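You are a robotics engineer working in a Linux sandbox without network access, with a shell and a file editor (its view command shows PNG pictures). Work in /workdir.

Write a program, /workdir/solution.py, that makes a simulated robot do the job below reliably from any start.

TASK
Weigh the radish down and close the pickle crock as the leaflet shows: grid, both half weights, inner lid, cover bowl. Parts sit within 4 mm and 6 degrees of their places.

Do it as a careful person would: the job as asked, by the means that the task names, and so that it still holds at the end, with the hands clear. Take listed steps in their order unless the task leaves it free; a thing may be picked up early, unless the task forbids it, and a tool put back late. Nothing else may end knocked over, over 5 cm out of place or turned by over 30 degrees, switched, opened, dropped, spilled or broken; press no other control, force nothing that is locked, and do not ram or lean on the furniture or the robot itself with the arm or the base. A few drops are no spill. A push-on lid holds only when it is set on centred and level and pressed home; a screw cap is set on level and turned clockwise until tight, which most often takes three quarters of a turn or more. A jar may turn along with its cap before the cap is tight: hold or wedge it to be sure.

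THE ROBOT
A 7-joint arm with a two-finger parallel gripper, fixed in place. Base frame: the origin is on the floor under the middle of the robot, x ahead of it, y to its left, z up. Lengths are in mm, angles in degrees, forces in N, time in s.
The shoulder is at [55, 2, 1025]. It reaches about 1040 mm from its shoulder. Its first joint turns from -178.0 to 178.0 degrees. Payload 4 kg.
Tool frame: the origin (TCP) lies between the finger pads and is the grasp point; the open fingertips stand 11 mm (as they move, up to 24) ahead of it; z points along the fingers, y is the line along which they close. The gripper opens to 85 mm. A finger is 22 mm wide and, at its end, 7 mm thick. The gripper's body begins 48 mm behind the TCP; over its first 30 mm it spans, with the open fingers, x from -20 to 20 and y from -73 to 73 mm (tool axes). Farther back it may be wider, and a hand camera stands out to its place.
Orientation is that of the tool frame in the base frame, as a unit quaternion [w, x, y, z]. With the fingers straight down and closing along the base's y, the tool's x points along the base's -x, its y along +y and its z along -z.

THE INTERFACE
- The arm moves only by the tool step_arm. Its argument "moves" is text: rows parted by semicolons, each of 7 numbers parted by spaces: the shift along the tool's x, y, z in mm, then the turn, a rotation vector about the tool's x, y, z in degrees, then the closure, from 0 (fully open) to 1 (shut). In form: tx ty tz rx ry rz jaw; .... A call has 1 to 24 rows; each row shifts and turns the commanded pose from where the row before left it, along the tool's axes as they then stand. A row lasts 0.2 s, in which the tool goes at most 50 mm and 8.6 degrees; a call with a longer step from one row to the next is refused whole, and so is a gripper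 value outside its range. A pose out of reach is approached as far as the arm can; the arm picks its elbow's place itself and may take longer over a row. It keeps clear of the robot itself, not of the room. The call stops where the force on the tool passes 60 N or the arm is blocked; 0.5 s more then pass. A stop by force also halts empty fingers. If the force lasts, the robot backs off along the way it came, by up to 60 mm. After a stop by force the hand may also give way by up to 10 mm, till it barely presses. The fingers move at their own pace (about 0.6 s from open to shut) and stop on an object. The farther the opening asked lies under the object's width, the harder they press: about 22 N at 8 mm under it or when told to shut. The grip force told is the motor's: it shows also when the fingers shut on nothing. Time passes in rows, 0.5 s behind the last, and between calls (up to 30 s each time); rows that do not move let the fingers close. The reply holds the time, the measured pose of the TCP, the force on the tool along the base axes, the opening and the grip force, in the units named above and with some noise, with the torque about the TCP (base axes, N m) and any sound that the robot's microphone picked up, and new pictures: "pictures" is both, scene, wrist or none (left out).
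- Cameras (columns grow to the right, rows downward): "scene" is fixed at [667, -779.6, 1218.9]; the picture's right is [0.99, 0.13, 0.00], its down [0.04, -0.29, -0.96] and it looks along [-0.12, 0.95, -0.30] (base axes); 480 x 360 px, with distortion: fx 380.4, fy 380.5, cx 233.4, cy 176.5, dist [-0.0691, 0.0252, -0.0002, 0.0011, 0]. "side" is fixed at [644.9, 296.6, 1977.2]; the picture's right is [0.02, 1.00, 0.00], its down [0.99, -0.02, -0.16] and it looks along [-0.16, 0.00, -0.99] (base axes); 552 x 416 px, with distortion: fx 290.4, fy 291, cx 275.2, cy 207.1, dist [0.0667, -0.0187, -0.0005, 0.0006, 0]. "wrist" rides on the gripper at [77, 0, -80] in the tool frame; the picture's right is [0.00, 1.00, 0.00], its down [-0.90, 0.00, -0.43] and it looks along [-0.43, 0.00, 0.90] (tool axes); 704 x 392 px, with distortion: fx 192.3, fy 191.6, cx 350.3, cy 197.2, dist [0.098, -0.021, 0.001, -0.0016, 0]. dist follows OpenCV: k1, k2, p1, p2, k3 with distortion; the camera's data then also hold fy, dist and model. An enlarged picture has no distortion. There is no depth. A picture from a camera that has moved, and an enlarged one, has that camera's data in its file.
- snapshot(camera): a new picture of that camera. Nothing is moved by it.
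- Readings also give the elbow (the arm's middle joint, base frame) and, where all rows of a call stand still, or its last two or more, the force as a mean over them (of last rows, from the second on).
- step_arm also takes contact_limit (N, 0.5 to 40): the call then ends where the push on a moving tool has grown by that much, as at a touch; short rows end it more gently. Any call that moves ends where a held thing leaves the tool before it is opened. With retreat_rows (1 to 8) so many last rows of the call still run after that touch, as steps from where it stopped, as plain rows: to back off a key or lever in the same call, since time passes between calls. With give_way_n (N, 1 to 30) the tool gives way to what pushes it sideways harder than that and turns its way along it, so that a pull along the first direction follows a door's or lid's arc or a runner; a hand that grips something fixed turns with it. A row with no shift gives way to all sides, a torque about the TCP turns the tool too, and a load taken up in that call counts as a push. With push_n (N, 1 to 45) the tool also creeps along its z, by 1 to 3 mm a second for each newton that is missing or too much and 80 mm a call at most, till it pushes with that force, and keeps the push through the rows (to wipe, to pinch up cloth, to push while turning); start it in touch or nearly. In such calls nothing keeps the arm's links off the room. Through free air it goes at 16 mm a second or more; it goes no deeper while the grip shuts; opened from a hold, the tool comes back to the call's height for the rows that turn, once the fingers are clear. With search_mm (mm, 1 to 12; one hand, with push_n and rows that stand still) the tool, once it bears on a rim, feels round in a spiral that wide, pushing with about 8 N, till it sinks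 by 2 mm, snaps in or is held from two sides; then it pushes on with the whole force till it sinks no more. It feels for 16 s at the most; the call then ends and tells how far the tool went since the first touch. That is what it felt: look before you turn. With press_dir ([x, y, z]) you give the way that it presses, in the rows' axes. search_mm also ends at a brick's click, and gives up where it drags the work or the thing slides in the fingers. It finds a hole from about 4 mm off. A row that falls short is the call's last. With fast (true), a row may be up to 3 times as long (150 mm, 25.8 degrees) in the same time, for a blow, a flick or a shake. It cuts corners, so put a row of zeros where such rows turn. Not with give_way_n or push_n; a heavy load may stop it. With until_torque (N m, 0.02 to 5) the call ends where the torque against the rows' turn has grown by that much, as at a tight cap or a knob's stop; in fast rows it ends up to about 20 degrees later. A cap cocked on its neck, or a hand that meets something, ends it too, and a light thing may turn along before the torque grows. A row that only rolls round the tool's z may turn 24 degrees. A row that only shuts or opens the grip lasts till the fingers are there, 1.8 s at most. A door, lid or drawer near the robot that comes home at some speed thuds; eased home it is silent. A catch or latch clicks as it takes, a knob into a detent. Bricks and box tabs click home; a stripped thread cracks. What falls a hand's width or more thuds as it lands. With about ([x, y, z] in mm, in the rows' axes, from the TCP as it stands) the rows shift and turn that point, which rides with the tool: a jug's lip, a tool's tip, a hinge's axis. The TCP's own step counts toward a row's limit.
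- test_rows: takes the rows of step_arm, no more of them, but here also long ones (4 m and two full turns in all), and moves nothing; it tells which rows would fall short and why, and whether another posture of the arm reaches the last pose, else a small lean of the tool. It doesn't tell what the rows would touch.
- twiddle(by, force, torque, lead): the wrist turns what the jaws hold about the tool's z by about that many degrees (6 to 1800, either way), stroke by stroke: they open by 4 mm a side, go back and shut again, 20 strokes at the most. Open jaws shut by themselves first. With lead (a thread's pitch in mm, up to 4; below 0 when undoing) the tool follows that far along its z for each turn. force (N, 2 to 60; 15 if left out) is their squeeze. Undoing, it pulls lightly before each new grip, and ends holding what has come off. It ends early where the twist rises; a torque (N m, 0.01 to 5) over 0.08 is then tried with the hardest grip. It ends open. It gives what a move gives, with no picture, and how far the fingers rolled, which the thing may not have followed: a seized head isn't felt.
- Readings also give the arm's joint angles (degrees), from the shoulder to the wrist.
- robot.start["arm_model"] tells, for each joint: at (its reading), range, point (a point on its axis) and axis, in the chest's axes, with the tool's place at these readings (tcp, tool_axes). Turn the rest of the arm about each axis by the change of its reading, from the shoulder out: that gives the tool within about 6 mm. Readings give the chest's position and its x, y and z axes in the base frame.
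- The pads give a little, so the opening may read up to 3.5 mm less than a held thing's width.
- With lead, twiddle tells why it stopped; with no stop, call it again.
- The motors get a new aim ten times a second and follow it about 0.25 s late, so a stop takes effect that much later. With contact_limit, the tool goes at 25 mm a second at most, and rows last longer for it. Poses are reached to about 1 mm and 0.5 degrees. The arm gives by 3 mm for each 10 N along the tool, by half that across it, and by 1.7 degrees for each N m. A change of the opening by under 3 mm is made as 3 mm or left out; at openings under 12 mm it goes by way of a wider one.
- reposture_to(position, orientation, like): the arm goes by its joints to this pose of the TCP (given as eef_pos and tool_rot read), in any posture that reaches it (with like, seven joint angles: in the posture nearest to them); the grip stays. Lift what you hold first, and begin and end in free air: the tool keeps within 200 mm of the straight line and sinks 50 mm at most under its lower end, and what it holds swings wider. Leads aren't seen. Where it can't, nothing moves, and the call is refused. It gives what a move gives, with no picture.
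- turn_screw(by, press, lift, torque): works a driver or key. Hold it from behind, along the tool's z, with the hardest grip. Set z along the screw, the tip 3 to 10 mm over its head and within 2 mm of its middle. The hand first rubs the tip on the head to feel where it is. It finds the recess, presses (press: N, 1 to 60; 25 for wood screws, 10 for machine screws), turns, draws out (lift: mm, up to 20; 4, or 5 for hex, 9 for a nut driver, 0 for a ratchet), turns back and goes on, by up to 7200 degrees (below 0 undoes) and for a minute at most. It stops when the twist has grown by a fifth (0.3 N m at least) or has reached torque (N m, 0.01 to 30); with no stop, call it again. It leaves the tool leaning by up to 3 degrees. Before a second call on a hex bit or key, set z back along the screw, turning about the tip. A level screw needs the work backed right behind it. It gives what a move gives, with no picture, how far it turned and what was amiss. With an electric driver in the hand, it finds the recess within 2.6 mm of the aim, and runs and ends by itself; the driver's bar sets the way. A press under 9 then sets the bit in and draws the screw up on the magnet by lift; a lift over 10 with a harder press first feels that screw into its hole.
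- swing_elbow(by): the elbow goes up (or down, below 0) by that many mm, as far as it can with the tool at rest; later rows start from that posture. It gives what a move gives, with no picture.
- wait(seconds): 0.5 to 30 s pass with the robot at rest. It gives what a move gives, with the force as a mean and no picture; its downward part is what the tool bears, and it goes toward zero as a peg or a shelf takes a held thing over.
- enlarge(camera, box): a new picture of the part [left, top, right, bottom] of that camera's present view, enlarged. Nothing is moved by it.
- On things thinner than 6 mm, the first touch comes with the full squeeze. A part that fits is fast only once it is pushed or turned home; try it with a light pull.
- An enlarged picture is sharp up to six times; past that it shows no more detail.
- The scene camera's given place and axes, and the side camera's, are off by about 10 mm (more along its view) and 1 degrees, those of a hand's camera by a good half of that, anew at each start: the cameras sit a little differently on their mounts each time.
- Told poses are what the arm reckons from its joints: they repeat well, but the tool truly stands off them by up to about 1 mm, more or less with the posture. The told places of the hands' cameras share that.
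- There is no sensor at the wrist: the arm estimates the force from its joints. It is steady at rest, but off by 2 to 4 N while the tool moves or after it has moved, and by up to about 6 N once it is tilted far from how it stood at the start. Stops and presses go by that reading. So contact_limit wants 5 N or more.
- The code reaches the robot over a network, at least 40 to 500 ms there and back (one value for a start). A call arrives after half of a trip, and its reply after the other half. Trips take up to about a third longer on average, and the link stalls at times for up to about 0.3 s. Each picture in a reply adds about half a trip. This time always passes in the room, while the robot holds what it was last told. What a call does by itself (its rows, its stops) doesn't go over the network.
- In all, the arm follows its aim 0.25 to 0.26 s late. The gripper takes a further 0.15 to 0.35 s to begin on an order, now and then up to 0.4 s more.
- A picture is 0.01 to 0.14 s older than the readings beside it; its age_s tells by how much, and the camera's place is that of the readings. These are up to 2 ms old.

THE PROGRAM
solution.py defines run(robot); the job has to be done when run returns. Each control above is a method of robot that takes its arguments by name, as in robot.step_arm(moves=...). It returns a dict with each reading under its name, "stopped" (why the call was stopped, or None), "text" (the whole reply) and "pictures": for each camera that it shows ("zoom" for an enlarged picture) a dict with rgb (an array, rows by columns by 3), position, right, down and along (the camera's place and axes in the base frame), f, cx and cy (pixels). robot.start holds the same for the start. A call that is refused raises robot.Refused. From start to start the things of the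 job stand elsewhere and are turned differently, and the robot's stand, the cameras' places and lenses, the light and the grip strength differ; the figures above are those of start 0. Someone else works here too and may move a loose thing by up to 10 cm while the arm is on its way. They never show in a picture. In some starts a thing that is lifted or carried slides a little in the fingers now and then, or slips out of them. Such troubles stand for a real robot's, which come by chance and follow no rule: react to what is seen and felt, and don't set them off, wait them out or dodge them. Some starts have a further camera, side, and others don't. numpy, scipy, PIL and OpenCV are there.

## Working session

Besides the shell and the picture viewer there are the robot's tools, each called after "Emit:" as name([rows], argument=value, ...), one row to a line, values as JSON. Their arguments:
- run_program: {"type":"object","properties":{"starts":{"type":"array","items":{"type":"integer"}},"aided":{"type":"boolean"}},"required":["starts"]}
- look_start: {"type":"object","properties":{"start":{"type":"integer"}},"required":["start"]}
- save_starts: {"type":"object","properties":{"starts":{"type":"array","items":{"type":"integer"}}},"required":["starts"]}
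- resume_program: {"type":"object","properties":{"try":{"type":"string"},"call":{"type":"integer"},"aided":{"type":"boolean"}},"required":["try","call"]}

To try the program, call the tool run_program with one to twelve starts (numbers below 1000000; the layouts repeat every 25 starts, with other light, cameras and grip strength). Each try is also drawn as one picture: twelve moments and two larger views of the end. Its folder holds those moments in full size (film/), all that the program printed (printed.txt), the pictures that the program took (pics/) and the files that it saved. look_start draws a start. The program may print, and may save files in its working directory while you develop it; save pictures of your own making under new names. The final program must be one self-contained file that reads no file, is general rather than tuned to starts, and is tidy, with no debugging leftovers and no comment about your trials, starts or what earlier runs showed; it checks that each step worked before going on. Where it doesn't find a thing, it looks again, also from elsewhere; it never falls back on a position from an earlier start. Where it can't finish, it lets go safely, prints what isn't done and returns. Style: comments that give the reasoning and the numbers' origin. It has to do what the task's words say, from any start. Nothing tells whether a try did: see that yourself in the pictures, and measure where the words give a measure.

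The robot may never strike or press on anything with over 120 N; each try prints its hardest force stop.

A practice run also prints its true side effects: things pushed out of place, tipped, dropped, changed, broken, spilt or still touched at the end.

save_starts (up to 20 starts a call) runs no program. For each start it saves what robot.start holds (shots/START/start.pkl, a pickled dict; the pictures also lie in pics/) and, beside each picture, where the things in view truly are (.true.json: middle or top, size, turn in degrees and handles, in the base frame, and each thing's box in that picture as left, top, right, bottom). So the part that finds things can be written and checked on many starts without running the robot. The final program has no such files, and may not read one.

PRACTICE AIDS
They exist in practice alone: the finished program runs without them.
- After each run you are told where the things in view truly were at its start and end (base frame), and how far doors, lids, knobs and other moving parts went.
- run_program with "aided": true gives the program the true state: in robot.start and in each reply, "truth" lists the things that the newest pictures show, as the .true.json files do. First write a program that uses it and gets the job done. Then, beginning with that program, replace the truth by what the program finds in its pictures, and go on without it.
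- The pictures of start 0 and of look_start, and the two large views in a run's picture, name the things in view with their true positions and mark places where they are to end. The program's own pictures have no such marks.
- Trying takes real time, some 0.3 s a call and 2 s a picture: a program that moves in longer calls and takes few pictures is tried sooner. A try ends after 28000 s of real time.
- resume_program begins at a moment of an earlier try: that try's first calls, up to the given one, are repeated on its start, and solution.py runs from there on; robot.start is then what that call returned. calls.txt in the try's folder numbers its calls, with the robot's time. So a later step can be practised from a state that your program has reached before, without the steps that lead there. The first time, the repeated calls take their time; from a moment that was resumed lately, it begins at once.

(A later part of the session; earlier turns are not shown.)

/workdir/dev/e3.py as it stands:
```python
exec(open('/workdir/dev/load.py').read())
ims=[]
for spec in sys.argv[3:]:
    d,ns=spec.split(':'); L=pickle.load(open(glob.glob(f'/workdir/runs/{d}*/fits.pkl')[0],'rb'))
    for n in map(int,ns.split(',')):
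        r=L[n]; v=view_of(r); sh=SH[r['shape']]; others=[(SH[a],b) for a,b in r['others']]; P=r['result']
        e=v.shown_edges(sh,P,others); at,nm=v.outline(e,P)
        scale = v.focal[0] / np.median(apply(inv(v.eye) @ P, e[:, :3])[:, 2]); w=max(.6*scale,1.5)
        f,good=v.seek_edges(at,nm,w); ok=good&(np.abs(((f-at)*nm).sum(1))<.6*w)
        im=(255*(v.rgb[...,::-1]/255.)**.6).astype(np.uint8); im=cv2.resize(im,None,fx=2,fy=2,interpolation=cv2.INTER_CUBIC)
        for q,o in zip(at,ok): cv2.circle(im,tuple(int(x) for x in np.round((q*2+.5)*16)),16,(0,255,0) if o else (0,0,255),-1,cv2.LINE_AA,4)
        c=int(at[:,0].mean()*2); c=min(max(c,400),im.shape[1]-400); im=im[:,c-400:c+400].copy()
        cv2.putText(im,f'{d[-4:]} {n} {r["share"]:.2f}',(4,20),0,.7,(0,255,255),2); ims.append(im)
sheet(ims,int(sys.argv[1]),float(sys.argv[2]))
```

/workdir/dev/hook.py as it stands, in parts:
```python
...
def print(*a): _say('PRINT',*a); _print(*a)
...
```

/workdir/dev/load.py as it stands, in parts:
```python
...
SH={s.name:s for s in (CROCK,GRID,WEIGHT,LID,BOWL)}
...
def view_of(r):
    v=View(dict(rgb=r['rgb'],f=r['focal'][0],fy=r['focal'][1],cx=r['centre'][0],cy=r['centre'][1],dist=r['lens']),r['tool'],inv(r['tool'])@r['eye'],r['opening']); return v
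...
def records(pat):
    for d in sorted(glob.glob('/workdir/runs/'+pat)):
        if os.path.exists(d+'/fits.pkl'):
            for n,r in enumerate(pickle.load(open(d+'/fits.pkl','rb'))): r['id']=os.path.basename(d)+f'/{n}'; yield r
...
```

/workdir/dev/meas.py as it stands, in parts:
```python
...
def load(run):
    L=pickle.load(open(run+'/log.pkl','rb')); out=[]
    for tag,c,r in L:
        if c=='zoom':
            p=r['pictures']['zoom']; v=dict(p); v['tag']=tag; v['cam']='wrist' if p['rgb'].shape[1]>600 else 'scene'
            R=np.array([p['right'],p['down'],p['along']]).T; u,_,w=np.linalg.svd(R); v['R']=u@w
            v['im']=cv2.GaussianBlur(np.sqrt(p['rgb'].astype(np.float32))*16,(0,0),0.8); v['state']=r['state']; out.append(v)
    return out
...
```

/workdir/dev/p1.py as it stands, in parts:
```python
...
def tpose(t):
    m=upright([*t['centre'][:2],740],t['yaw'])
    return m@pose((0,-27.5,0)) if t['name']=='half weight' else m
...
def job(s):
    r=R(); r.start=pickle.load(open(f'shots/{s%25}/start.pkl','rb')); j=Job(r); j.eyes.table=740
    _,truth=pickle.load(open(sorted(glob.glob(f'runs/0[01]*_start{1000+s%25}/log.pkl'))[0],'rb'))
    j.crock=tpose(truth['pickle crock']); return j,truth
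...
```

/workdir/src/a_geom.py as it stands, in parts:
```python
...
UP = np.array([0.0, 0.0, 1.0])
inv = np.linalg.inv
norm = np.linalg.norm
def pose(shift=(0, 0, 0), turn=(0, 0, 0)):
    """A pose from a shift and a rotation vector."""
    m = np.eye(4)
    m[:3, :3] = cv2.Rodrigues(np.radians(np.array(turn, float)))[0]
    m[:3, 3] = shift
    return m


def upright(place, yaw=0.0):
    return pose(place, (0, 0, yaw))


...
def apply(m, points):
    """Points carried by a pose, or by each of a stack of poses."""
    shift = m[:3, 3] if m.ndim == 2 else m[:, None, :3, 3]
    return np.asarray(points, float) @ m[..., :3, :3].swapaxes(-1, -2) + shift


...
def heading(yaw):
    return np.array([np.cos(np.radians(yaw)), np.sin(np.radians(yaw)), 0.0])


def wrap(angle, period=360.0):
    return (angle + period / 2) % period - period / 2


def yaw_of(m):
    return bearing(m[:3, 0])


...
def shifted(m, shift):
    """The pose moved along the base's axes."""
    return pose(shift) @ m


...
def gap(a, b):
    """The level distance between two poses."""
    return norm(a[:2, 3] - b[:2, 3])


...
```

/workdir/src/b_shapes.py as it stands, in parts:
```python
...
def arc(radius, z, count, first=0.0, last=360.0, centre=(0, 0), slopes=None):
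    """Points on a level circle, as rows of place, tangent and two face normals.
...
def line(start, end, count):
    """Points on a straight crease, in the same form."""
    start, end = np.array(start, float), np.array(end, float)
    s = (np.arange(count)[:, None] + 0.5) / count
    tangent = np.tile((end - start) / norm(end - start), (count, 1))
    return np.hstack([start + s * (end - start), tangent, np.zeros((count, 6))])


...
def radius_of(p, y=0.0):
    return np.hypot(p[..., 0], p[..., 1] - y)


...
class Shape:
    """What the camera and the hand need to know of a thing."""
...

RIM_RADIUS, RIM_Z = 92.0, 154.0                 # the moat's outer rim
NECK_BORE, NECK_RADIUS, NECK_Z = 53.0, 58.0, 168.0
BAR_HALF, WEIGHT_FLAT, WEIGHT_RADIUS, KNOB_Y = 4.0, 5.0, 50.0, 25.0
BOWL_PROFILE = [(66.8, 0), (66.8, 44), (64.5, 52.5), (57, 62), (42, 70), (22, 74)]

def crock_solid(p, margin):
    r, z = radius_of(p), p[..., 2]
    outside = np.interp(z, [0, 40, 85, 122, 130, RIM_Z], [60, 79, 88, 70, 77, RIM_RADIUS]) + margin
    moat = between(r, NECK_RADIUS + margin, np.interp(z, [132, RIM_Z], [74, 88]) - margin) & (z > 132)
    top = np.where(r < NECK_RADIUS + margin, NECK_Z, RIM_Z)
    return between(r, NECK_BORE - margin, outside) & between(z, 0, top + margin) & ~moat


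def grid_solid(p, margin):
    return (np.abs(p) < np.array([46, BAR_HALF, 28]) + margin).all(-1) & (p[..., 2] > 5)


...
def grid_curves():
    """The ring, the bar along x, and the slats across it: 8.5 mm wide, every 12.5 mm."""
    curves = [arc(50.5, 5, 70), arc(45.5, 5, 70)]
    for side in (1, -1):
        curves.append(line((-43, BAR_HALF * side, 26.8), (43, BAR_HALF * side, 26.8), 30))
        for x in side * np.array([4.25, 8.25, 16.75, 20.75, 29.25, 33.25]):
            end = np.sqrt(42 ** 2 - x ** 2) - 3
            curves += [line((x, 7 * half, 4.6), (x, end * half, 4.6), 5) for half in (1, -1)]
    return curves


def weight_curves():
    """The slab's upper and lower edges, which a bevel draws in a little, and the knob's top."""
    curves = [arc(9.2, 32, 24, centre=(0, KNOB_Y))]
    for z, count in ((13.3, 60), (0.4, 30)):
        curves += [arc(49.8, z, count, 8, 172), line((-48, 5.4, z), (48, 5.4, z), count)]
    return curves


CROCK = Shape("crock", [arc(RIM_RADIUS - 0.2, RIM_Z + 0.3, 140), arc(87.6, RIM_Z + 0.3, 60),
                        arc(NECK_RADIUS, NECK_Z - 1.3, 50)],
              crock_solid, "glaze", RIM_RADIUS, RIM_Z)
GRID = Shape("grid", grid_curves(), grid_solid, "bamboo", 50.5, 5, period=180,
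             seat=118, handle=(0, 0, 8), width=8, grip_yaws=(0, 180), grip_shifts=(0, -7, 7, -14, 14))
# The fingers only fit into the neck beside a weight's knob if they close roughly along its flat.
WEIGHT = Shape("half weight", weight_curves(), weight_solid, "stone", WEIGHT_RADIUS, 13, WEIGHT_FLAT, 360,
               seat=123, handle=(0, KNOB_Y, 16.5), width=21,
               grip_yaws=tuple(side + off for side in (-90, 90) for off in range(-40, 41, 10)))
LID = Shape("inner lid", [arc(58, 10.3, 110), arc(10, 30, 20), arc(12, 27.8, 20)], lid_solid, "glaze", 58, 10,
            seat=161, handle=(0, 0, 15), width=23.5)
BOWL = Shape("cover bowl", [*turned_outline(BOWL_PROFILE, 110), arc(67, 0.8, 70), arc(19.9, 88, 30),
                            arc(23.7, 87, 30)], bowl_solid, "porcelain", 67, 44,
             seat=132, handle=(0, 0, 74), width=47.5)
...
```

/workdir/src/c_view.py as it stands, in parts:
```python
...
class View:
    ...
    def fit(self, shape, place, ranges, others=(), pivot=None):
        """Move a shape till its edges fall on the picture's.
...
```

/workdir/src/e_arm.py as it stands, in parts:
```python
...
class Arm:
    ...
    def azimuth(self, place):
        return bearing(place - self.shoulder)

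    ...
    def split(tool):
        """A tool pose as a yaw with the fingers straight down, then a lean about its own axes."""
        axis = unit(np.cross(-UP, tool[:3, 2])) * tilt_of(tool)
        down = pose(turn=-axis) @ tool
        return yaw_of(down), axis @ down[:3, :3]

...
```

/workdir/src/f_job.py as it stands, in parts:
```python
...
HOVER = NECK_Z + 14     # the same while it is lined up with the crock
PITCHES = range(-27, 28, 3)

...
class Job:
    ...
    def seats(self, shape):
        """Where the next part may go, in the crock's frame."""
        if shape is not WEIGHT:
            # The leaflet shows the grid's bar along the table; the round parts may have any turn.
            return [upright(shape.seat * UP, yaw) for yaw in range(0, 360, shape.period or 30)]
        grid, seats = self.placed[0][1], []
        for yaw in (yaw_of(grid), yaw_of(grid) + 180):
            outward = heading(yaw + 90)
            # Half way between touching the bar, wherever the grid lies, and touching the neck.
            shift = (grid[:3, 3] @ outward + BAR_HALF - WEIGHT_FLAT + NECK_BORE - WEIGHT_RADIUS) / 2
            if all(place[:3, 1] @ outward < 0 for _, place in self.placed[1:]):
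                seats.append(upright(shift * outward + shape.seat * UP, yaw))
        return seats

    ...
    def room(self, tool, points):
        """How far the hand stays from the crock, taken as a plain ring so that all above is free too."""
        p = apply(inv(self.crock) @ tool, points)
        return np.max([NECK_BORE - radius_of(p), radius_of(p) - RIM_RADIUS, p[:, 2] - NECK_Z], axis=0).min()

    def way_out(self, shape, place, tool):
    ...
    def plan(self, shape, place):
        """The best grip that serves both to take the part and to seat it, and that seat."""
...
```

View /workdir/tmp/m.png

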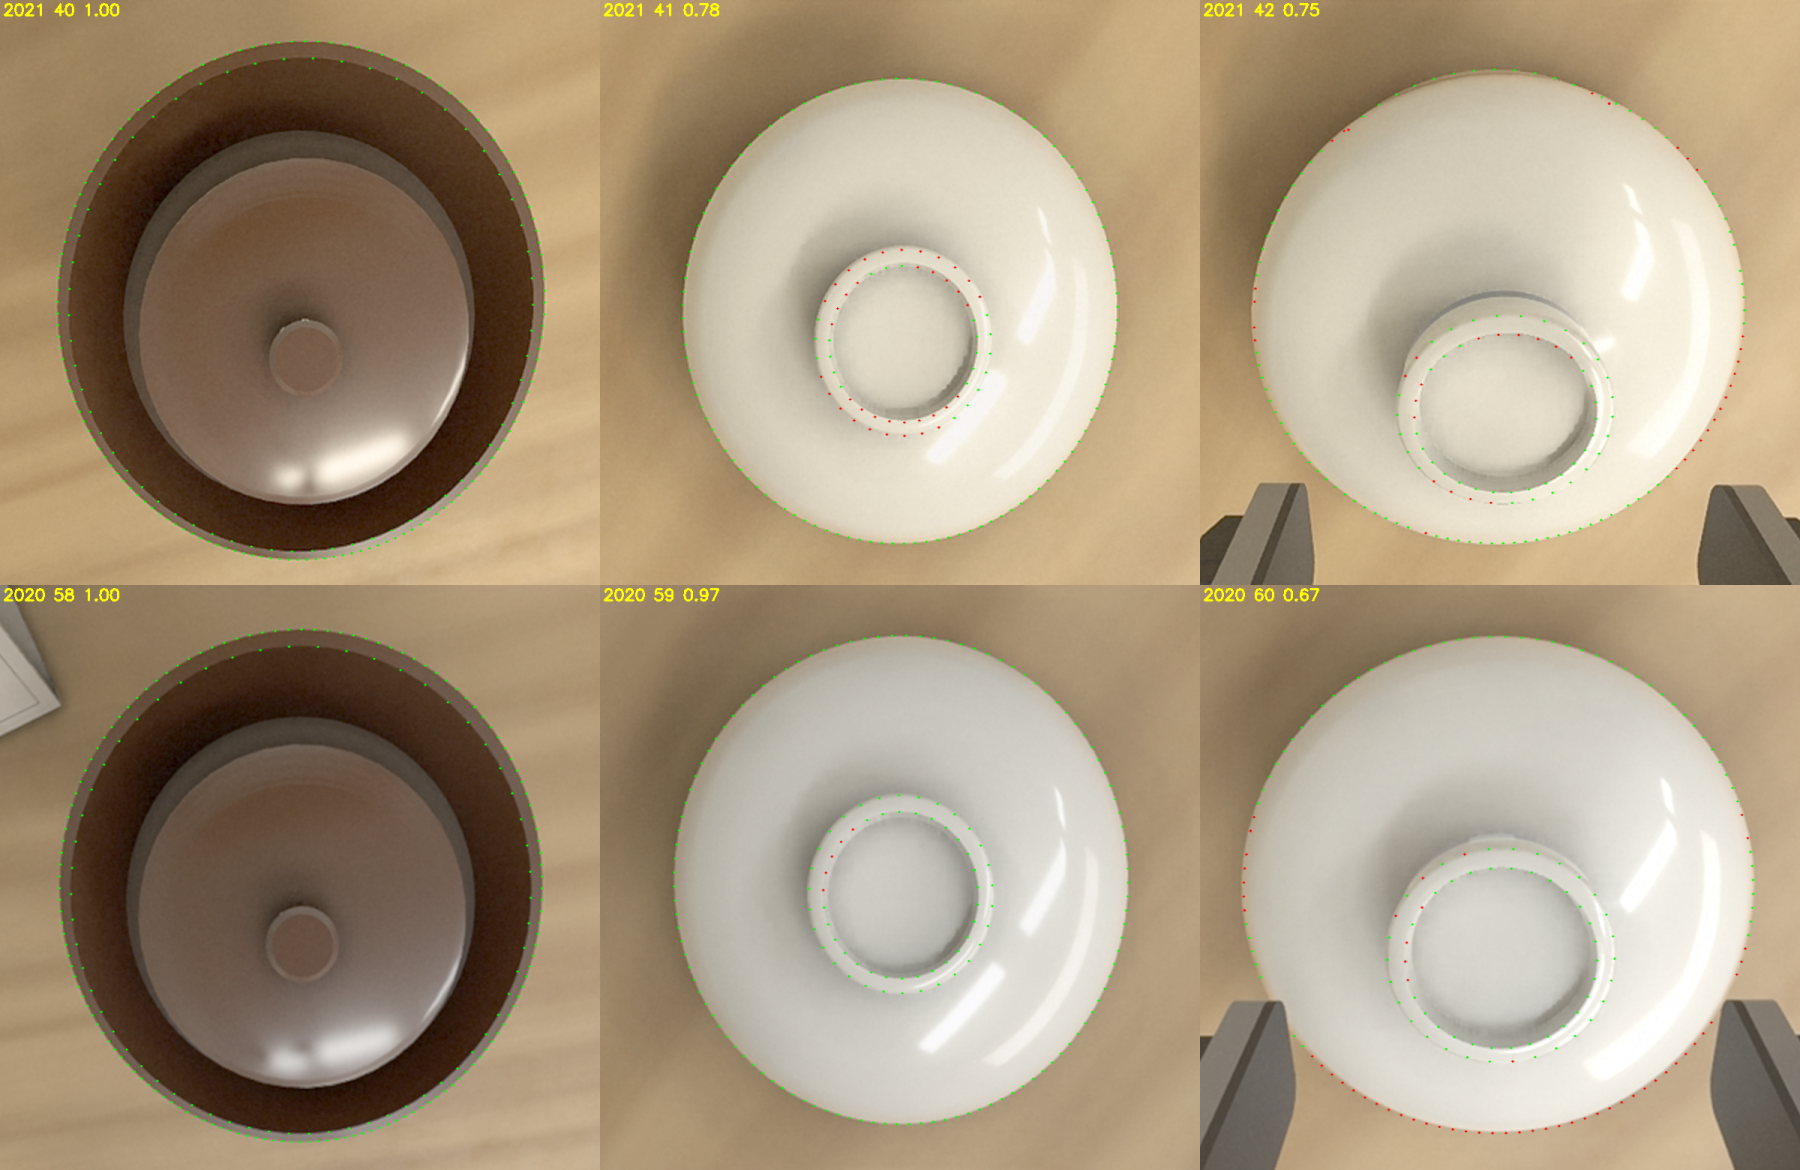

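```bash
cd /workdir && grep -v "^   t" runs/019_start2026/dev.txt | sed -n 8,32p | cut -c1-170; echo; grep -v "^   t" runs/019_start2015/dev.txt | grep -E "table_b|is_seated|plan|fit.*crock" | cut -c1-150 | head -24; echo; grep -E "^inspect|^plan" runs/019_start2022/dev.txt | cut -c1-150
```

```text
  fit4 grid [365.3 350.2 739.8] yaw 114.7 tilt 0.0 share 0.94 316 moved [1.8 1.9 0. ] [ 0.   0.  -5.3] 0.4s 
inspect ('grid', array([371., 349., 740.]), '[365.3 350.2 739.8] yaw 114.7 tilt 0.0')
plan ('grid', 'grip yaw 0 pitch 0', 'seat', '[530.3  -0.1 857.8] yaw 90.0 tilt 0.0')
  fit5 grid [366.  350.9 739.8] yaw 114.7 tilt 0.0 share 0.99 282 moved [ 0.4 -0.9  0. ] [ 0.   0.  -0.1] 0.2s 
PRINT Trouble with the grid: the fingers read 0 mm, so they do not hold its handle.
  fit6 grid [530.9   0.1 857.8] yaw 91.0 tilt 0.0 share 0.54 314 moved [ 0.2 -0.6  0. ] [0. 0. 1.] 0.2s 
  fit7 crock [530.   -0.  739.8] yaw 90.0 tilt 0.0 share 0.94 250 moved [0.  0.2 0. ] [0. 0. 0.] 0.1s 
plan ('grid', 'grip yaw 180 pitch 0', 'seat', '[530.   -0.  857.8] yaw -90.0 tilt 0.0')
  fit8 grid [529.6  -0.1 857.8] yaw 87.3 tilt 0.0 share 0.43 239 moved [-0.2  1.3  0. ] [ 0.   0.  -3.7] 0.2s 
PRINT Trouble with the grid: it is no longer where it was.
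  fit9 grid [530.7  -0.  857.8] yaw 87.4 tilt 0.0 share 0.51 316 moved [ 0.  -0.6  0. ] [ 0.   0.  -2.6] 0.2s 
  fit10 crock [529.9  -0.2 739.8] yaw 90.0 tilt 0.0 share 0.90 250 moved [-0.1  0.2  0. ] [0. 0. 0.] 0.2s 
plan ('grid', 'grip yaw 0 pitch 0', 'seat', '[529.9  -0.2 857.8] yaw -90.0 tilt 0.0')
  fit11 grid [528.    1.7 857.8] yaw 82.6 tilt 0.0 share 0.40 217 moved [1.6 2.8 0. ] [ 0.   0.  -4.8] 0.2s 
PRINT Trouble with the grid: it is no longer where it was.
  fit12 grid [531.    0.1 857.8] yaw 82.9 tilt 0.0 share 0.49 316 moved [ 0.2 -1.2  0. ] [ 0.   0.  -7.1] 0.2s 
  fit13 crock [530.1  -0.  739.8] yaw 90.0 tilt 0.0 share 0.92 250 moved [ 0.1 -0.2  0. ] [0. 0. 0.] 0.1s 
inspect ('grid', array([531.,   0., 740.]), None)
inspect ('grid', array([531.,  -0., 740.]), None)
reposture None
  fit14 grid [367.9 347.6 739.8] yaw 109.9 tilt 0.0 share 0.96 316 moved [-3.2  0.4  0. ] [0.  0.  4.9] 0.4s 
inspect ('grid', array([368., 346., 740.]), '[367.9 347.6 739.8] yaw 109.9 tilt 0.0')
plan ('grid', 'grip yaw 0 pitch 0', 'seat', '[530.1  -0.  857.8] yaw 90.0 tilt 0.0')
  fit15 grid [368.1 348.5 739.8] yaw 109.9 tilt 0.0 share 0.99 284 moved [ 0.8 -0.5  0. ] [ 0.  0. -0.] 0.2s 
  fit16 grid [533.2   1.2 939.2] yaw 89.8 tilt 0.1 share 0.93 204 moved [ 0.  -1.3 -4.8] [-0.  -0.  -0.4] 0.2s 

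  fit2 crock [516.7 304.6 739.9] yaw 0.0 tilt 0.0 share 0.87 250 moved [ 0.5  0.4 -0. ] [0. 0. 0.] 0.5s 
table_bearing 134.5
plan ('grid', 'grip yaw 0 pitch 0', 'seat', '[516.7 304.6 857.9] yaw -45.5 tilt 0.0')
  fit6 crock [517.3 305.3 739.9] yaw 134.5 tilt 0.0 share 0.72 203 moved [ 0.1 -0.9  0. ] [0. 0. 0.] 0.1s 
  fit8 crock [517.1 304.8 739.9] yaw 134.5 tilt 0.0 share 0.78 195 moved [-0.3  0.5  0. ] [0. 0. 0.] 0.1s 
  fit10 crock [516.2 304.5 739.9] yaw 134.5 tilt 0.0 share 0.86 250 moved [0.5 0.9 0. ] [0. 0. 0.] 0.1s 
is_seated ('grid', '[  0.6  -1.4 118. ] yaw 0.0 tilt 0.0', True)
plan ('half weight', 'grip yaw -90 pitch 0', 'seat', '[515.9 304.3 862.9] yaw 134.5 tilt 0.0')
  fit14 crock [516.4 304.5 739.9] yaw 134.5 tilt 0.0 share 0.87 162 moved [-0.1 -0.1  0. ] [0. 0. 0.] 0.1s 
  fit16 crock [516.1 304.2 739.9] yaw 134.5 tilt 0.0 share 0.80 191 moved [-0.   0.4  0. ] [0. 0. 0.] 0.1s 
  fit20 crock [516.3 304.6 739.9] yaw 134.5 tilt 0.0 share 0.86 250 moved [ 0.1 -0.4  0. ] [0. 0. 0.] 0.1s 
is_seated ('half weight', '[  0.4  -1.3 123. ] yaw 0.6 tilt 0.0', True)
plan ('half weight', 'grip yaw 90 pitch 0', 'seat', '[517.5 305.7 862.9] yaw -45.6 tilt 0.0')
  fit25 crock [516.2 303.8 739.9] yaw 134.5 tilt 0.0 share 0.83 179 moved [-0.5  0.6  0. ] [0. 0. 0.] 0.2s 
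  fit27 crock [515.9 303.6 739.9] yaw 134.5 tilt 0.0 share 0.66 183 moved [0.1 0.4 0. ] [0. 0. 0.] 0.2s 
  fit30 crock [516.4 304.7 739.9] yaw 134.5 tilt 0.0 share 0.87 247 moved [ 0.4 -1.1  0. ] [0. 0. 0.] 0.1s 
is_seated ('half weight', '[ -0.3  -0.8 123. ] yaw 179.8 tilt 0.0', True)
plan ('inner lid', 'grip yaw 30 pitch 0', 'seat', '[516.4 304.7 900.9] yaw 14.5 tilt 0.0')
  fit35 crock [516.3 304.2 739.9] yaw 134.5 tilt 0.0 share 0.97 121 moved [-0.3  0.4  0. ] [0. 0. 0.] 0.2s 
  fit37 crock [516.4 303.8 739.9] yaw 134.5 tilt 0.0 share 0.85 141 moved [-0.4  0.2  0. ] [0. 0. 0.] 0.2s 
  fit40 crock [516.4 304.3 739.9] yaw 134.5 tilt 0.0 share 1.00 200 moved [ 0.4 -0.3  0. ] [0. 0. 0.] 0.2s 
is_seated ('inner lid', '[ -0.7   0.3 161. ] yaw 0.0 tilt 0.0', True)
plan ('cover bowl', 'grip yaw 0 pitch 0', 'seat', '[516.4 304.3 871.9] yaw 44.5 tilt 0.0')
  fit44 crock [515.8 304.2 739.9] yaw 134.5 tilt 0.0 share 1.00 80 moved [0.3 0.5 0. ] [0. 0. 0.] 0.2s 

inspect ('crock', array([375., 445., 740.]), '[374.4 445.5 739.9] yaw 0.0 tilt 0.0')
inspect ('grid', array([123., 442., 740.]), '[124.8 437.8 739.9] yaw 110.4 tilt 0.0')
plan ('grid', 'grip yaw 0 pitch 0', 'seat', '[374.4 445.5 857.9] yaw 135.0 tilt 0.0')
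inspect ('half weight', array([201., 574., 740.]), '[199.9 573.  739.9] yaw -156.9 tilt 0.0')
plan ('half weight', 'grip yaw -90 pitch 0', 'seat', '[374.3 445.3 862.9] yaw 135.2 tilt 0.0')
inspect ('half weight', array([210., 550., 740.]), '[213.8 509.5 739.9] yaw -154.1 tilt 0.0')
plan ('half weight', 'grip yaw -80 pitch -3', 'seat', '[374.3 445.6 862.9] yaw 135.2 tilt 0.0')
inspect ('half weight', array([  3., 766., 740.]), '[  7.9 765.7 739.9] yaw -145.5 tilt 0.0')
plan ('half weight', 'grip yaw 90 pitch -12', 'seat', '[375.5 446.5 862.9] yaw -45.4 tilt 0.0')
inspect ('half weight', array([394., 465., 740.]), None)
inspect ('half weight', array([  8., 766., 740.]), '[ 10.8 766.9 739.9] yaw -152.4 tilt 0.0')
plan ('half weight', 'grip yaw 90 pitch -9', 'seat', '[375.3 446.7 862.9] yaw -44.1 tilt 0.0')
inspect ('half weight', array([394., 466., 740.]), None)
inspect ('half weight', array([ 11., 767., 740.]), '[ 11.6 768.3 739.9] yaw -152.7 tilt 0.0')
plan ('half weight', 'grip yaw 90 pitch -9', 'seat', '[374.6 446.1 862.9] yaw -43.2 tilt 0.0')
inspect ('half weight', array([392., 464., 740.]), None)
inspect ('half weight', array([ 12., 768., 740.]), '[ 15.5 769.  739.9] yaw -161.2 tilt 0.0')
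inspect ('half weight', array([ 17., 669., 740.]), '[ 15.5 768.9 739.9] yaw -161.2 tilt 0.0')
inspect ('half weight', array([ 20., 672., 740.]), '[ 15.4 768.9 739.9] yaw -161.2 tilt 0.0')
inspect ('half weight', array([ 20., 670., 740.]), '[ 15.5 769.3 739.9] yaw -161.2 tilt 0.0')
```

```bash
cd /workdir && cp -r src old/src_ctx3 && python3 - <<'EOF'
import re
p='src/b_shapes.py'; s=open(p).read()
def rep(a,b):
    global s
    assert s.count(a)==1,a; s=s.replace(a,b)
rep("RIM_RADIUS, RIM_Z = 92.0, 154.0  ","RIM_RADIUS, RIM_Z = 91.0, 156.0  ")
rep("4.0, 5.0, 50.0, 25.0","4.0, 5.0, 50.0, 24.0")
rep("[(66.8, 0), (66.8, 44), (64.5, 52.5), (57, 62), (42, 70), (22, 74)]","[(64, 0), (64.6, 1), (66.9, 39.7), (65.7, 49.2), (58, 61.5), (42, 70), (22, 74)]")
rep("[74, 88]","[74, 87]")
rep("curves = [arc(50.5, 5, 70), arc(45.5, 5, 70)]","curves = [arc(50.5, 5.5, 70), arc(45.2, 5.8, 70)]")
rep('''    curves = [arc(9.2, 32, 24, centre=(0, KNOB_Y))]
    for z, count in ((13.3, 60), (0.4, 30)):
        curves += [arc(49.8, z, count, 8, 172), line((-48, 5.4, z), (48, 5.4, z), count)]
''','''    curves = [arc(9.1, 31.7, 24, centre=(0, KNOB_Y))]
    for radius, flat, z, count in ((49.7, 5.35, 13.2, 60), (50, 5.1, 0.3, 30)):
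        curves += [arc(radius, z, count, 8, 172), line((-48, flat, z), (48, flat, z), count)]
''')
rep('''CROCK = Shape("crock", [arc(RIM_RADIUS - 0.2, RIM_Z + 0.3, 140), arc(87.6, RIM_Z + 0.3, 60),
                        arc(NECK_RADIUS, NECK_Z - 1.3, 50)],
              crock_solid''','''CROCK = Shape("crock", [arc(RIM_RADIUS, RIM_Z, 140), arc(87, RIM_Z - 0.3, 100)],
              crock_solid''')
rep("[arc(58, 10.3, 110), arc(10, 30, 20), arc(12, 27.8, 20)]","[arc(57.8, 11, 110), arc(10, 30.5, 20), arc(12, 28.3, 20)]")
rep('''arc(67, 0.8, 70), arc(19.9, 88, 30),
                            arc(23.7, 87, 30)], bowl_solid''','''arc(19.9, 88.4, 30), arc(23.6, 87.7, 30)],
             bowl_solid''')
open(p,'w').write(s)
EOF
cat > dev/e9.py <<'EOF'
# replay recorded fits with the present shapes; shares by kind of fit
exec(open('/workdir/dev/load.py').read())
S=collections.defaultdict(list)
R=[r for r in records(sys.argv[1]) if not r.get('kind') and r['shape']!='fingers']
k,n=int(sys.argv[2]),int(sys.argv[3])
for r in R[k::n]:
    v=view_of(r); sh=SH[r['shape']]; others=[(SH[a],b) for a,b in r['others']]
    P,s=v.fit(sh,r['place'],r['ranges'],others,r['pivot'])
    kind='hand' if r['pivot'] is not None else ('incrock' if P[2,3]>800 else 'near' if v.eye[2,3]-P[2,3]<(335 if sh is CROCK else 300) else 'far')
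    S[sh.name,kind].append((s,r['share'],r['id']))
for k in sorted(S):
    a=sorted(S[k]); print(k,len(a),'median %.2f (was %.2f)'%(np.median([x[0] for x in a]),np.median([x[1] for x in a])),' '.join('%.2f/%.2f:%s'%(x[0],x[1],x[2][9:]) for x in a[:5]))
EOF
(python3 dev/e9.py '019*' 0 2 > tmp/a.txt & python3 dev/e9.py '019*' 1 2 > tmp/b.txt; wait; cat tmp/a.txt tmp/b.txt)
```

```text
('cover bowl', 'far') 7 median 0.92 (was 0.87) 0.88/0.91:2019/48 0.89/0.87:2023/76 0.91/0.83:2016/42 0.92/0.85:2026/56 0.97/0.97:2020/59
('cover bowl', 'hand') 14 median 0.81 (was 0.68) 0.66/0.56:2015/53 0.69/0.58:2015/51 0.73/0.65:2016/44 0.74/0.69:2016/46 0.78/0.68:2023/80
('cover bowl', 'incrock') 7 median 0.89 (was 0.86) 0.75/0.66:2019/55 0.77/0.71:2015/56 0.89/0.77:2023/83 0.89/0.86:2026/63 0.90/0.88:2020/66
('cover bowl', 'near') 6 median 0.90 (was 0.73) 0.79/0.70:2017/56 0.81/0.62:2025/43 0.89/0.76:2015/42 0.91/0.66:2024/47 0.91/0.75:2021/42
('crock', 'far') 54 median 1.00 (was 0.94) 0.97/1.00:2017/63 0.98/0.87:2024/2 0.99/0.88:2024/31 0.99/0.87:2017/6 0.99/0.92:2020/22
('crock', 'near') 62 median 0.98 (was 0.72) 0.69/0.52:2025/17 0.74/0.50:2017/20 0.76/0.56:2017/30 0.79/0.52:2026/27 0.82/0.63:2017/28
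('grid', 'far') 7 median 0.93 (was 0.95) 0.84/0.83:2016/4 0.92/0.94:2024/4 0.92/0.92:2019/4 0.93/0.95:2020/4 0.96/0.96:2018/3
('grid', 'hand') 14 median 0.87 (was 0.85) 0.83/0.85:2023/5 0.85/0.84:2023/7 0.86/0.81:2019/8 0.86/0.82:2024/8 0.87/0.81:2019/6
('grid', 'incrock') 31 median 0.77 (was 0.76) 0.41/0.40:2026/11 0.51/0.51:2026/9 0.66/0.70:2017/45 0.68/0.66:2020/39 0.68/0.68:2020/34
('grid', 'near') 7 median 0.90 (was 0.95) 0.04/0.03:2017/4 0.80/0.87:2025/5 0.81/0.89:2015/4 0.90/0.95:2021/4 0.92/0.97:2017/8
('half weight', 'far') 17 median 0.90 (was 0.83) 0.74/0.87:2021/22 0.75/0.76:2019/18 0.76/0.74:2019/12 0.78/0.71:2024/12 0.80/0.66:2020/12
('half weight', 'hand') 27 median 0.71 (was 0.63) 0.63/0.70:2020/18 0.65/0.63:2020/14 0.66/0.60:2023/15 0.67/0.63:2019/20 0.68/0.63:2023/13
('half weight', 'incrock') 12 median 0.84 (was 0.91) 0.74/0.79:2025/30 0.75/0.84:2024/20 0.77/0.90:2016/19 0.80/0.83:2026/40 0.80/0.89:2021/29
('half weight', 'near') 19 median 0.91 (was 0.84) 0.05/0.05:2020/36 0.78/0.81:2022/29 0.81/0.83:2023/23 0.84/0.93:2019/30 0.85/0.83:2023/49
('inner lid', 'far') 6 median 0.91 (was 0.91) 0.83/0.81:2023/67 0.85/0.88:2024/33 0.88/0.87:2016/33 0.93/0.93:2020/50 0.95/0.96:2018/32
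('inner lid', 'hand') 12 median 0.85 (was 0.86) 0.82/0.79:2020/54 0.84/0.86:2023/71 0.85/0.85:2018/34 0.85/0.85:2019/41 0.85/0.89:2024/35
('inner lid', 'incrock') 6 median 0.85 (was 0.84) 0.58/0.61:2019/46 0.74/0.73:2023/74 0.83/0.82:2024/40 0.87/0.87:2020/57 0.97/0.97:2016/40
('inner lid', 'near') 5 median 0.90 (was 0.88) 0.84/0.82:2017/47 0.88/0.88:2015/33 0.90/0.82:2026/44 0.95/0.92:2025/34 0.96/0.92:2021/33
('cover bowl', 'far') 6 median 0.95 (was 0.87) 0.87/0.78:2021/41 0.91/0.85:2026/52 0.95/0.81:2017/55 0.95/0.89:2015/41 0.99/0.99:2025/42
('cover bowl', 'hand') 10 median 0.83 (was 0.72) 0.71/0.61:2015/45 0.72/0.53:2015/43 0.80/0.63:2017/59 0.82/0.70:2024/50 0.82/0.65:2017/57
('cover bowl', 'incrock') 6 median 0.90 (was 0.86) 0.55/0.62:2017/62 0.70/0.70:2015/50 0.89/0.90:2021/48 0.91/0.85:2024/53 0.92/0.88:2015/48
('cover bowl', 'near') 7 median 0.90 (was 0.70) 0.05/0.06:2024/43 0.64/0.70:2019/49 0.76/0.68:2023/77 0.90/0.75:2016/43 0.95/0.67:2020/60
('crock', 'far') 67 median 1.00 (was 0.96) 0.98/1.00:2019/51 0.98/0.89:2024/3 0.98/0.89:2023/2 0.98/0.90:2020/3 0.99/0.94:2020/11
('crock', 'near') 53 median 0.99 (was 0.78) 0.71/0.54:2019/23 0.77/0.66:2021/25 0.78/0.59:2021/27 0.83/0.54:2019/9 0.83/0.54:2024/17
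('grid', 'far') 7 median 0.89 (was 0.89) 0.87/0.88:2017/3 0.88/0.88:2017/7 0.88/0.89:2025/4 0.89/0.89:2021/3 0.93/0.94:2026/4
('grid', 'hand') 10 median 0.88 (was 0.86) 0.81/0.79:2015/5 0.85/0.78:2015/7 0.86/0.84:2017/9 0.87/0.86:2025/8 0.88/0.91:2021/5
('grid', 'incrock') 25 median 0.74 (was 0.75) 0.44/0.43:2026/8 0.47/0.49:2017/5 0.51/0.54:2026/6 0.52/0.49:2026/12 0.68/0.70:2023/66
('grid', 'near') 7 median 0.93 (was 0.97) 0.79/0.89:2023/4 0.80/0.82:2024/5 0.81/0.89:2019/5 0.93/0.97:2020/5 0.93/0.97:2022/4
('half weight', 'far') 21 median 0.91 (was 0.83) 0.63/0.81:2017/25 0.69/0.73:2017/15 0.71/0.84:2015/11 0.73/0.77:2019/29 0.75/0.87:2016/23
('half weight', 'hand') 42 median 0.71 (was 0.65) 0.57/0.52:2024/27 0.62/0.60:2022/43 0.62/0.59:2015/15 0.63/0.57:2023/28 0.63/0.62:2022/45
('half weight', 'incrock') 11 median 0.86 (was 0.90) 0.76/0.86:2019/36 0.77/0.84:2016/30 0.79/0.83:2025/20 0.83/0.90:2023/64 0.86/0.98:2020/47
('half weight', 'near') 15 median 0.92 (was 0.86) 0.03/0.02:2019/13 0.07/0.08:2022/12 0.86/0.95:2025/24 0.87/0.93:2026/34 0.91/0.84:2020/25
('inner lid', 'far') 5 median 0.89 (was 0.90) 0.84/0.89:2017/46 0.88/0.89:2026/43 0.89/0.90:2021/32 0.90/0.92:2015/32 0.91/0.91:2025/33
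('inner lid', 'hand') 10 median 0.89 (was 0.90) 0.76/0.75:2015/36 0.77/0.81:2015/34 0.85/0.87:2017/48 0.86/0.89:2025/37 0.88/0.86:2017/50
('inner lid', 'incrock') 5 median 0.87 (was 0.88) 0.65/0.65:2015/39 0.72/0.73:2017/53 0.87/0.88:2025/40 0.92/0.92:2026/50 0.97/0.97:2021/39
('inner lid', 'near') 6 median 0.95 (was 0.92) 0.81/0.75:2019/40 0.93/0.90:2023/68 0.95/0.88:2024/34 0.95/0.95:2016/34 0.96/0.96:2018/33
```

```bash
cd /workdir && python3 dev/e3.py 3 0.75 019_start2019:46 019_start2017:62,45 019_start2015:39 019_start2026:6 019_start2024:27
```

```text
(no output)
```

View /workdir/tmp/m.png

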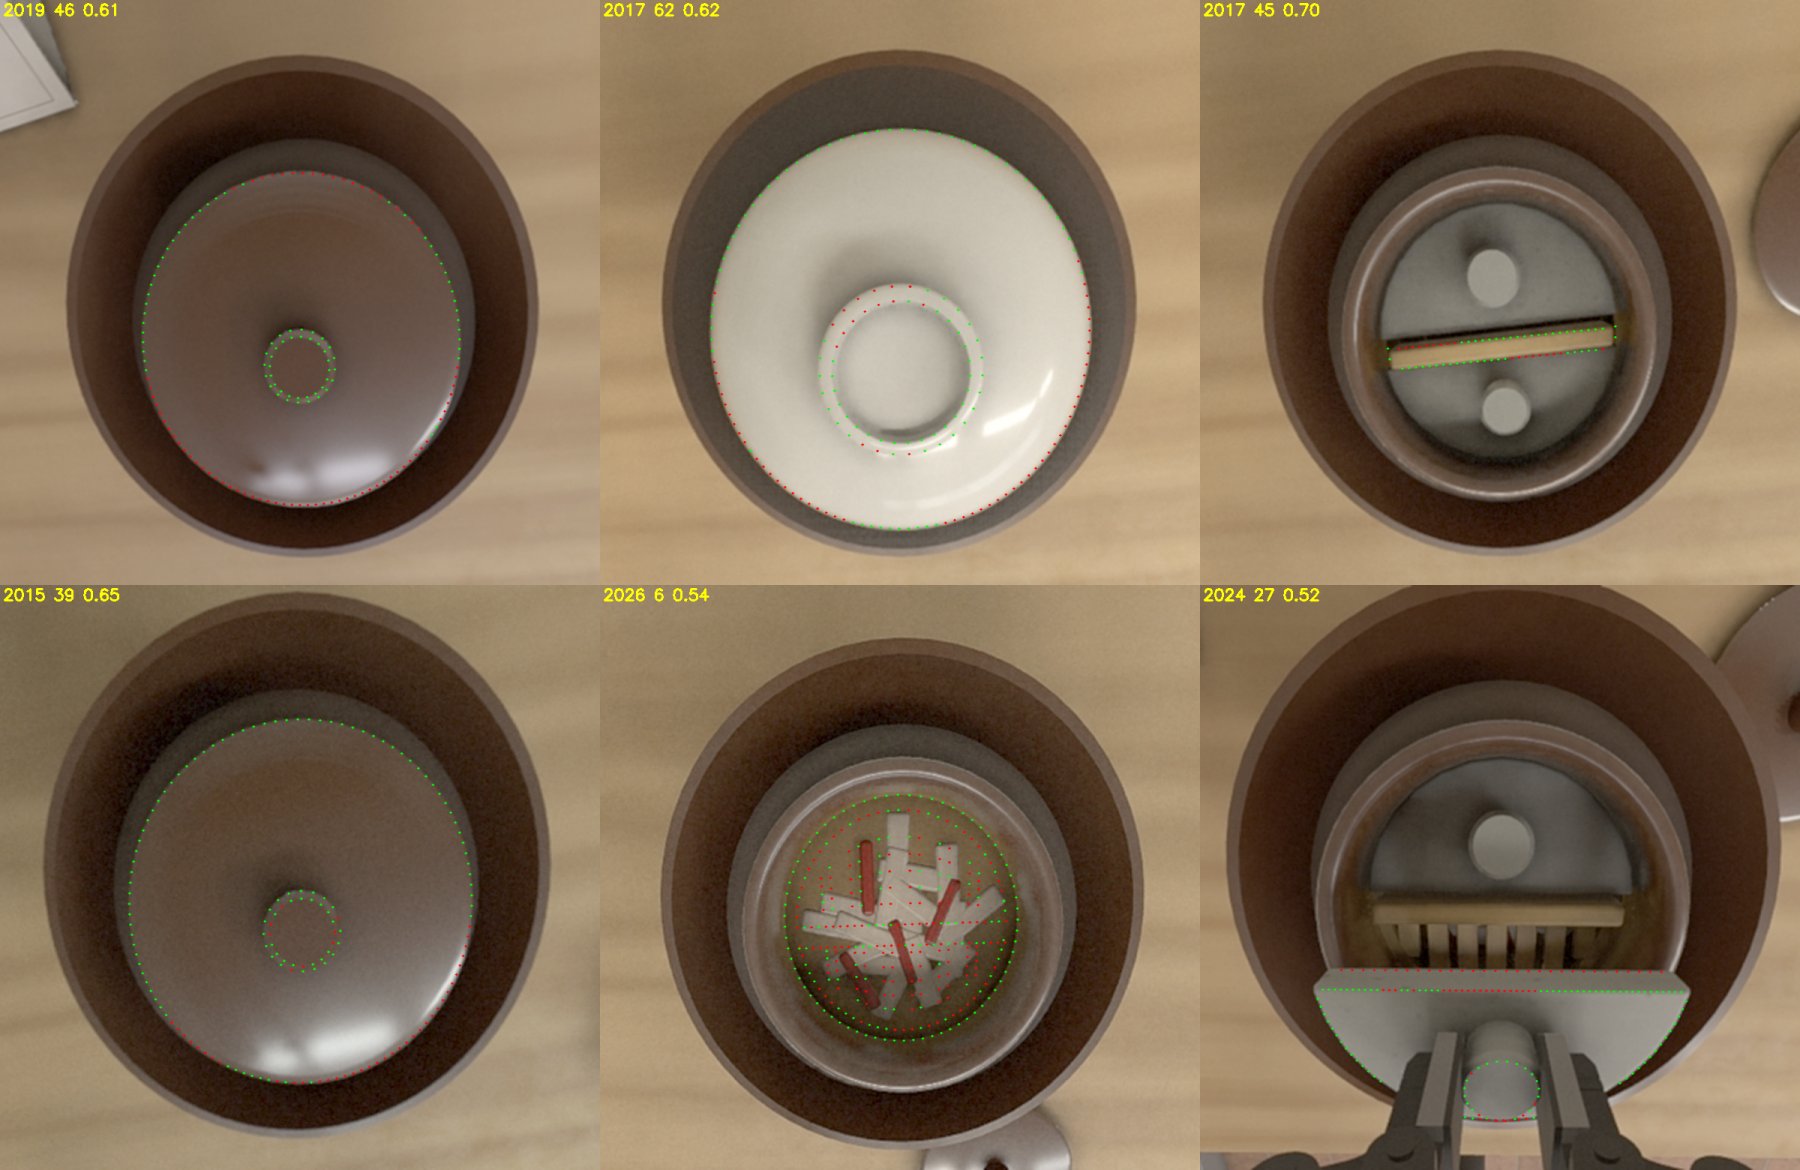

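```bash
cd /workdir && python3 - <<'EOF'
p='src/f_job.py'; s=open(p).read()
def rep(a,b):
    global s
    assert s.count(a)==1,a; s=s.replace(a,b)
rep("PITCHES = range(-27, 28, 3)","PITCHES = range(-27, 46, 3)     # any farther back, the camera would come down on the table")
rep('''        """How far the hand stays from the crock, taken as a plain ring so that all above is free too."""
        p = apply(inv(self.crock) @ tool, points)
        return np.max([NECK_BORE - radius_of(p), radius_of(p) - RIM_RADIUS, p[:, 2] - NECK_Z], axis=0).min()
''','''        """How far the hand stays from the grid's bar and from the crock, taken as a plain ring."""
        p = apply(inv(self.crock) @ tool, points)
        room = np.max([NECK_BORE - radius_of(p), radius_of(p) - RIM_RADIUS - 1, p[:, 2] - NECK_Z], axis=0)
        if self.placed:
            bar = np.abs(apply(inv(self.placed[0][1]), p)) - BAR
            room = np.minimum(room, bar.max(1) + 1)         # the loose grid may give way by 1 mm
        return room.min()
''')
rep("+ BAR_HALF - WEIGHT_FLAT","+ BAR[1] - WEIGHT_FLAT")
open(p,'w').write(s)
p='src/b_shapes.py'; s=open(p).read()
rep("BAR_HALF, WEIGHT_FLAT, WEIGHT_RADIUS, KNOB_Y = 4.0, 5.0, 50.0, 24.0","BAR = np.array([46.0, 4.0, 28.0])               # the grid's handle: half its length and width, its top\nWEIGHT_FLAT, WEIGHT_RADIUS, KNOB_Y = 5.0, 50.0, 24.0")
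rep("np.array([46, BAR_HALF, 28]) + margin","BAR + margin")
s=s.replace("BAR_HALF * side","BAR[1] * side")
rep('''# The fingers only fit into the neck beside a weight's knob if they close roughly along its flat.
''','')
rep('''width=21,
               grip_yaws=tuple(side + off for side in (-90, 90) for off in range(-40, 41, 10)))''','''width=21, grip_yaws=tuple(range(0, 360, 10)))''')
open(p,'w').write(s)
EOF
cat > dev/p2.py <<'EOF'
exec(open('/workdir/dev/p1.py').read().split("if __name__")[0])
rng=np.random.default_rng(int(sys.argv[1])); C=collections.Counter(); t0=time.time(); rs=collections.defaultdict(list)
for s in range(25):
    j,truth=job(s)
    for t in truth.values():
        if t['name'] not in SH: continue
        sh=SH[t['name']]; rs[sh.name].append(norm((tpose(t)[:3,3]-j.arm.shoulder)[:2]))
        for k in range(4):
            P=shifted(tpose(t),rng.uniform(50,100)*heading(rng.uniform(0,360)))@pose(turn=(0,0,rng.uniform(-15,15)))
            if gap(P,j.crock)<92+sh.radius: continue
            side=rng.choice([0,180]) if sh is WEIGHT else None
            j.placed=[] if sh is GRID else [(GRID,upright(118*UP))]+([(WEIGHT,upright(123*UP,side))] if side is not None else [])
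            C[sh.name]+=1
            try: j.plan(sh,P)
            except Trouble:
                C[sh.name+' none']+=1; h=apply(P,[sh.handle])[0]
                print(s,sh.name,'r %.0f'%norm((h-j.arm.shoulder)[:2]),'yaw to radial %.0f'%wrap(yaw_of(P)-j.arm.azimuth(h)),'from crock %.0f'%gap(P,j.crock))
print(dict(C),time.time()-t0,{k:(round(min(v)),round(max(v))) for k,v in rs.items()})
EOF
python3 dev/p2.py 1 > tmp/a.txt & python3 dev/p2.py 2 > tmp/b.txt; wait; cat tmp/a.txt tmp/b.txt
```

```text
16 grid r 665 yaw to radial 151 from crock 144
16 grid r 661 yaw to radial 152 from crock 149
16 half weight r 821 yaw to radial 50 from crock 592
16 half weight r 799 yaw to radial 64 from crock 534
22 half weight r 791 yaw to radial 134 from crock 460
{'grid': 93, 'half weight': 185, 'inner lid': 93, 'cover bowl': 99, 'grid none': 2, 'half weight none': 3} 103.9671618938446 {'grid': (257, 676), 'half weight': (286, 769), 'inner lid': (288, 708), 'cover bowl': (505, 776)}
8 grid r 186 yaw to radial -89 from crock 260
12 grid r 162 yaw to radial 73 from crock 310
16 half weight r 751 yaw to radial 61 from crock 543
16 half weight r 759 yaw to radial 68 from crock 469
18 grid r 722 yaw to radial 98 from crock 247
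22 half weight r 836 yaw to radial 119 from crock 559
{'grid': 90, 'half weight': 192, 'inner lid': 93, 'cover bowl': 99, 'grid none': 3, 'half weight none': 3} 104.51931619644165 {'grid': (257, 676), 'half weight': (286, 769), 'inner lid': (288, 708), 'cover bowl': (505, 776)}
```

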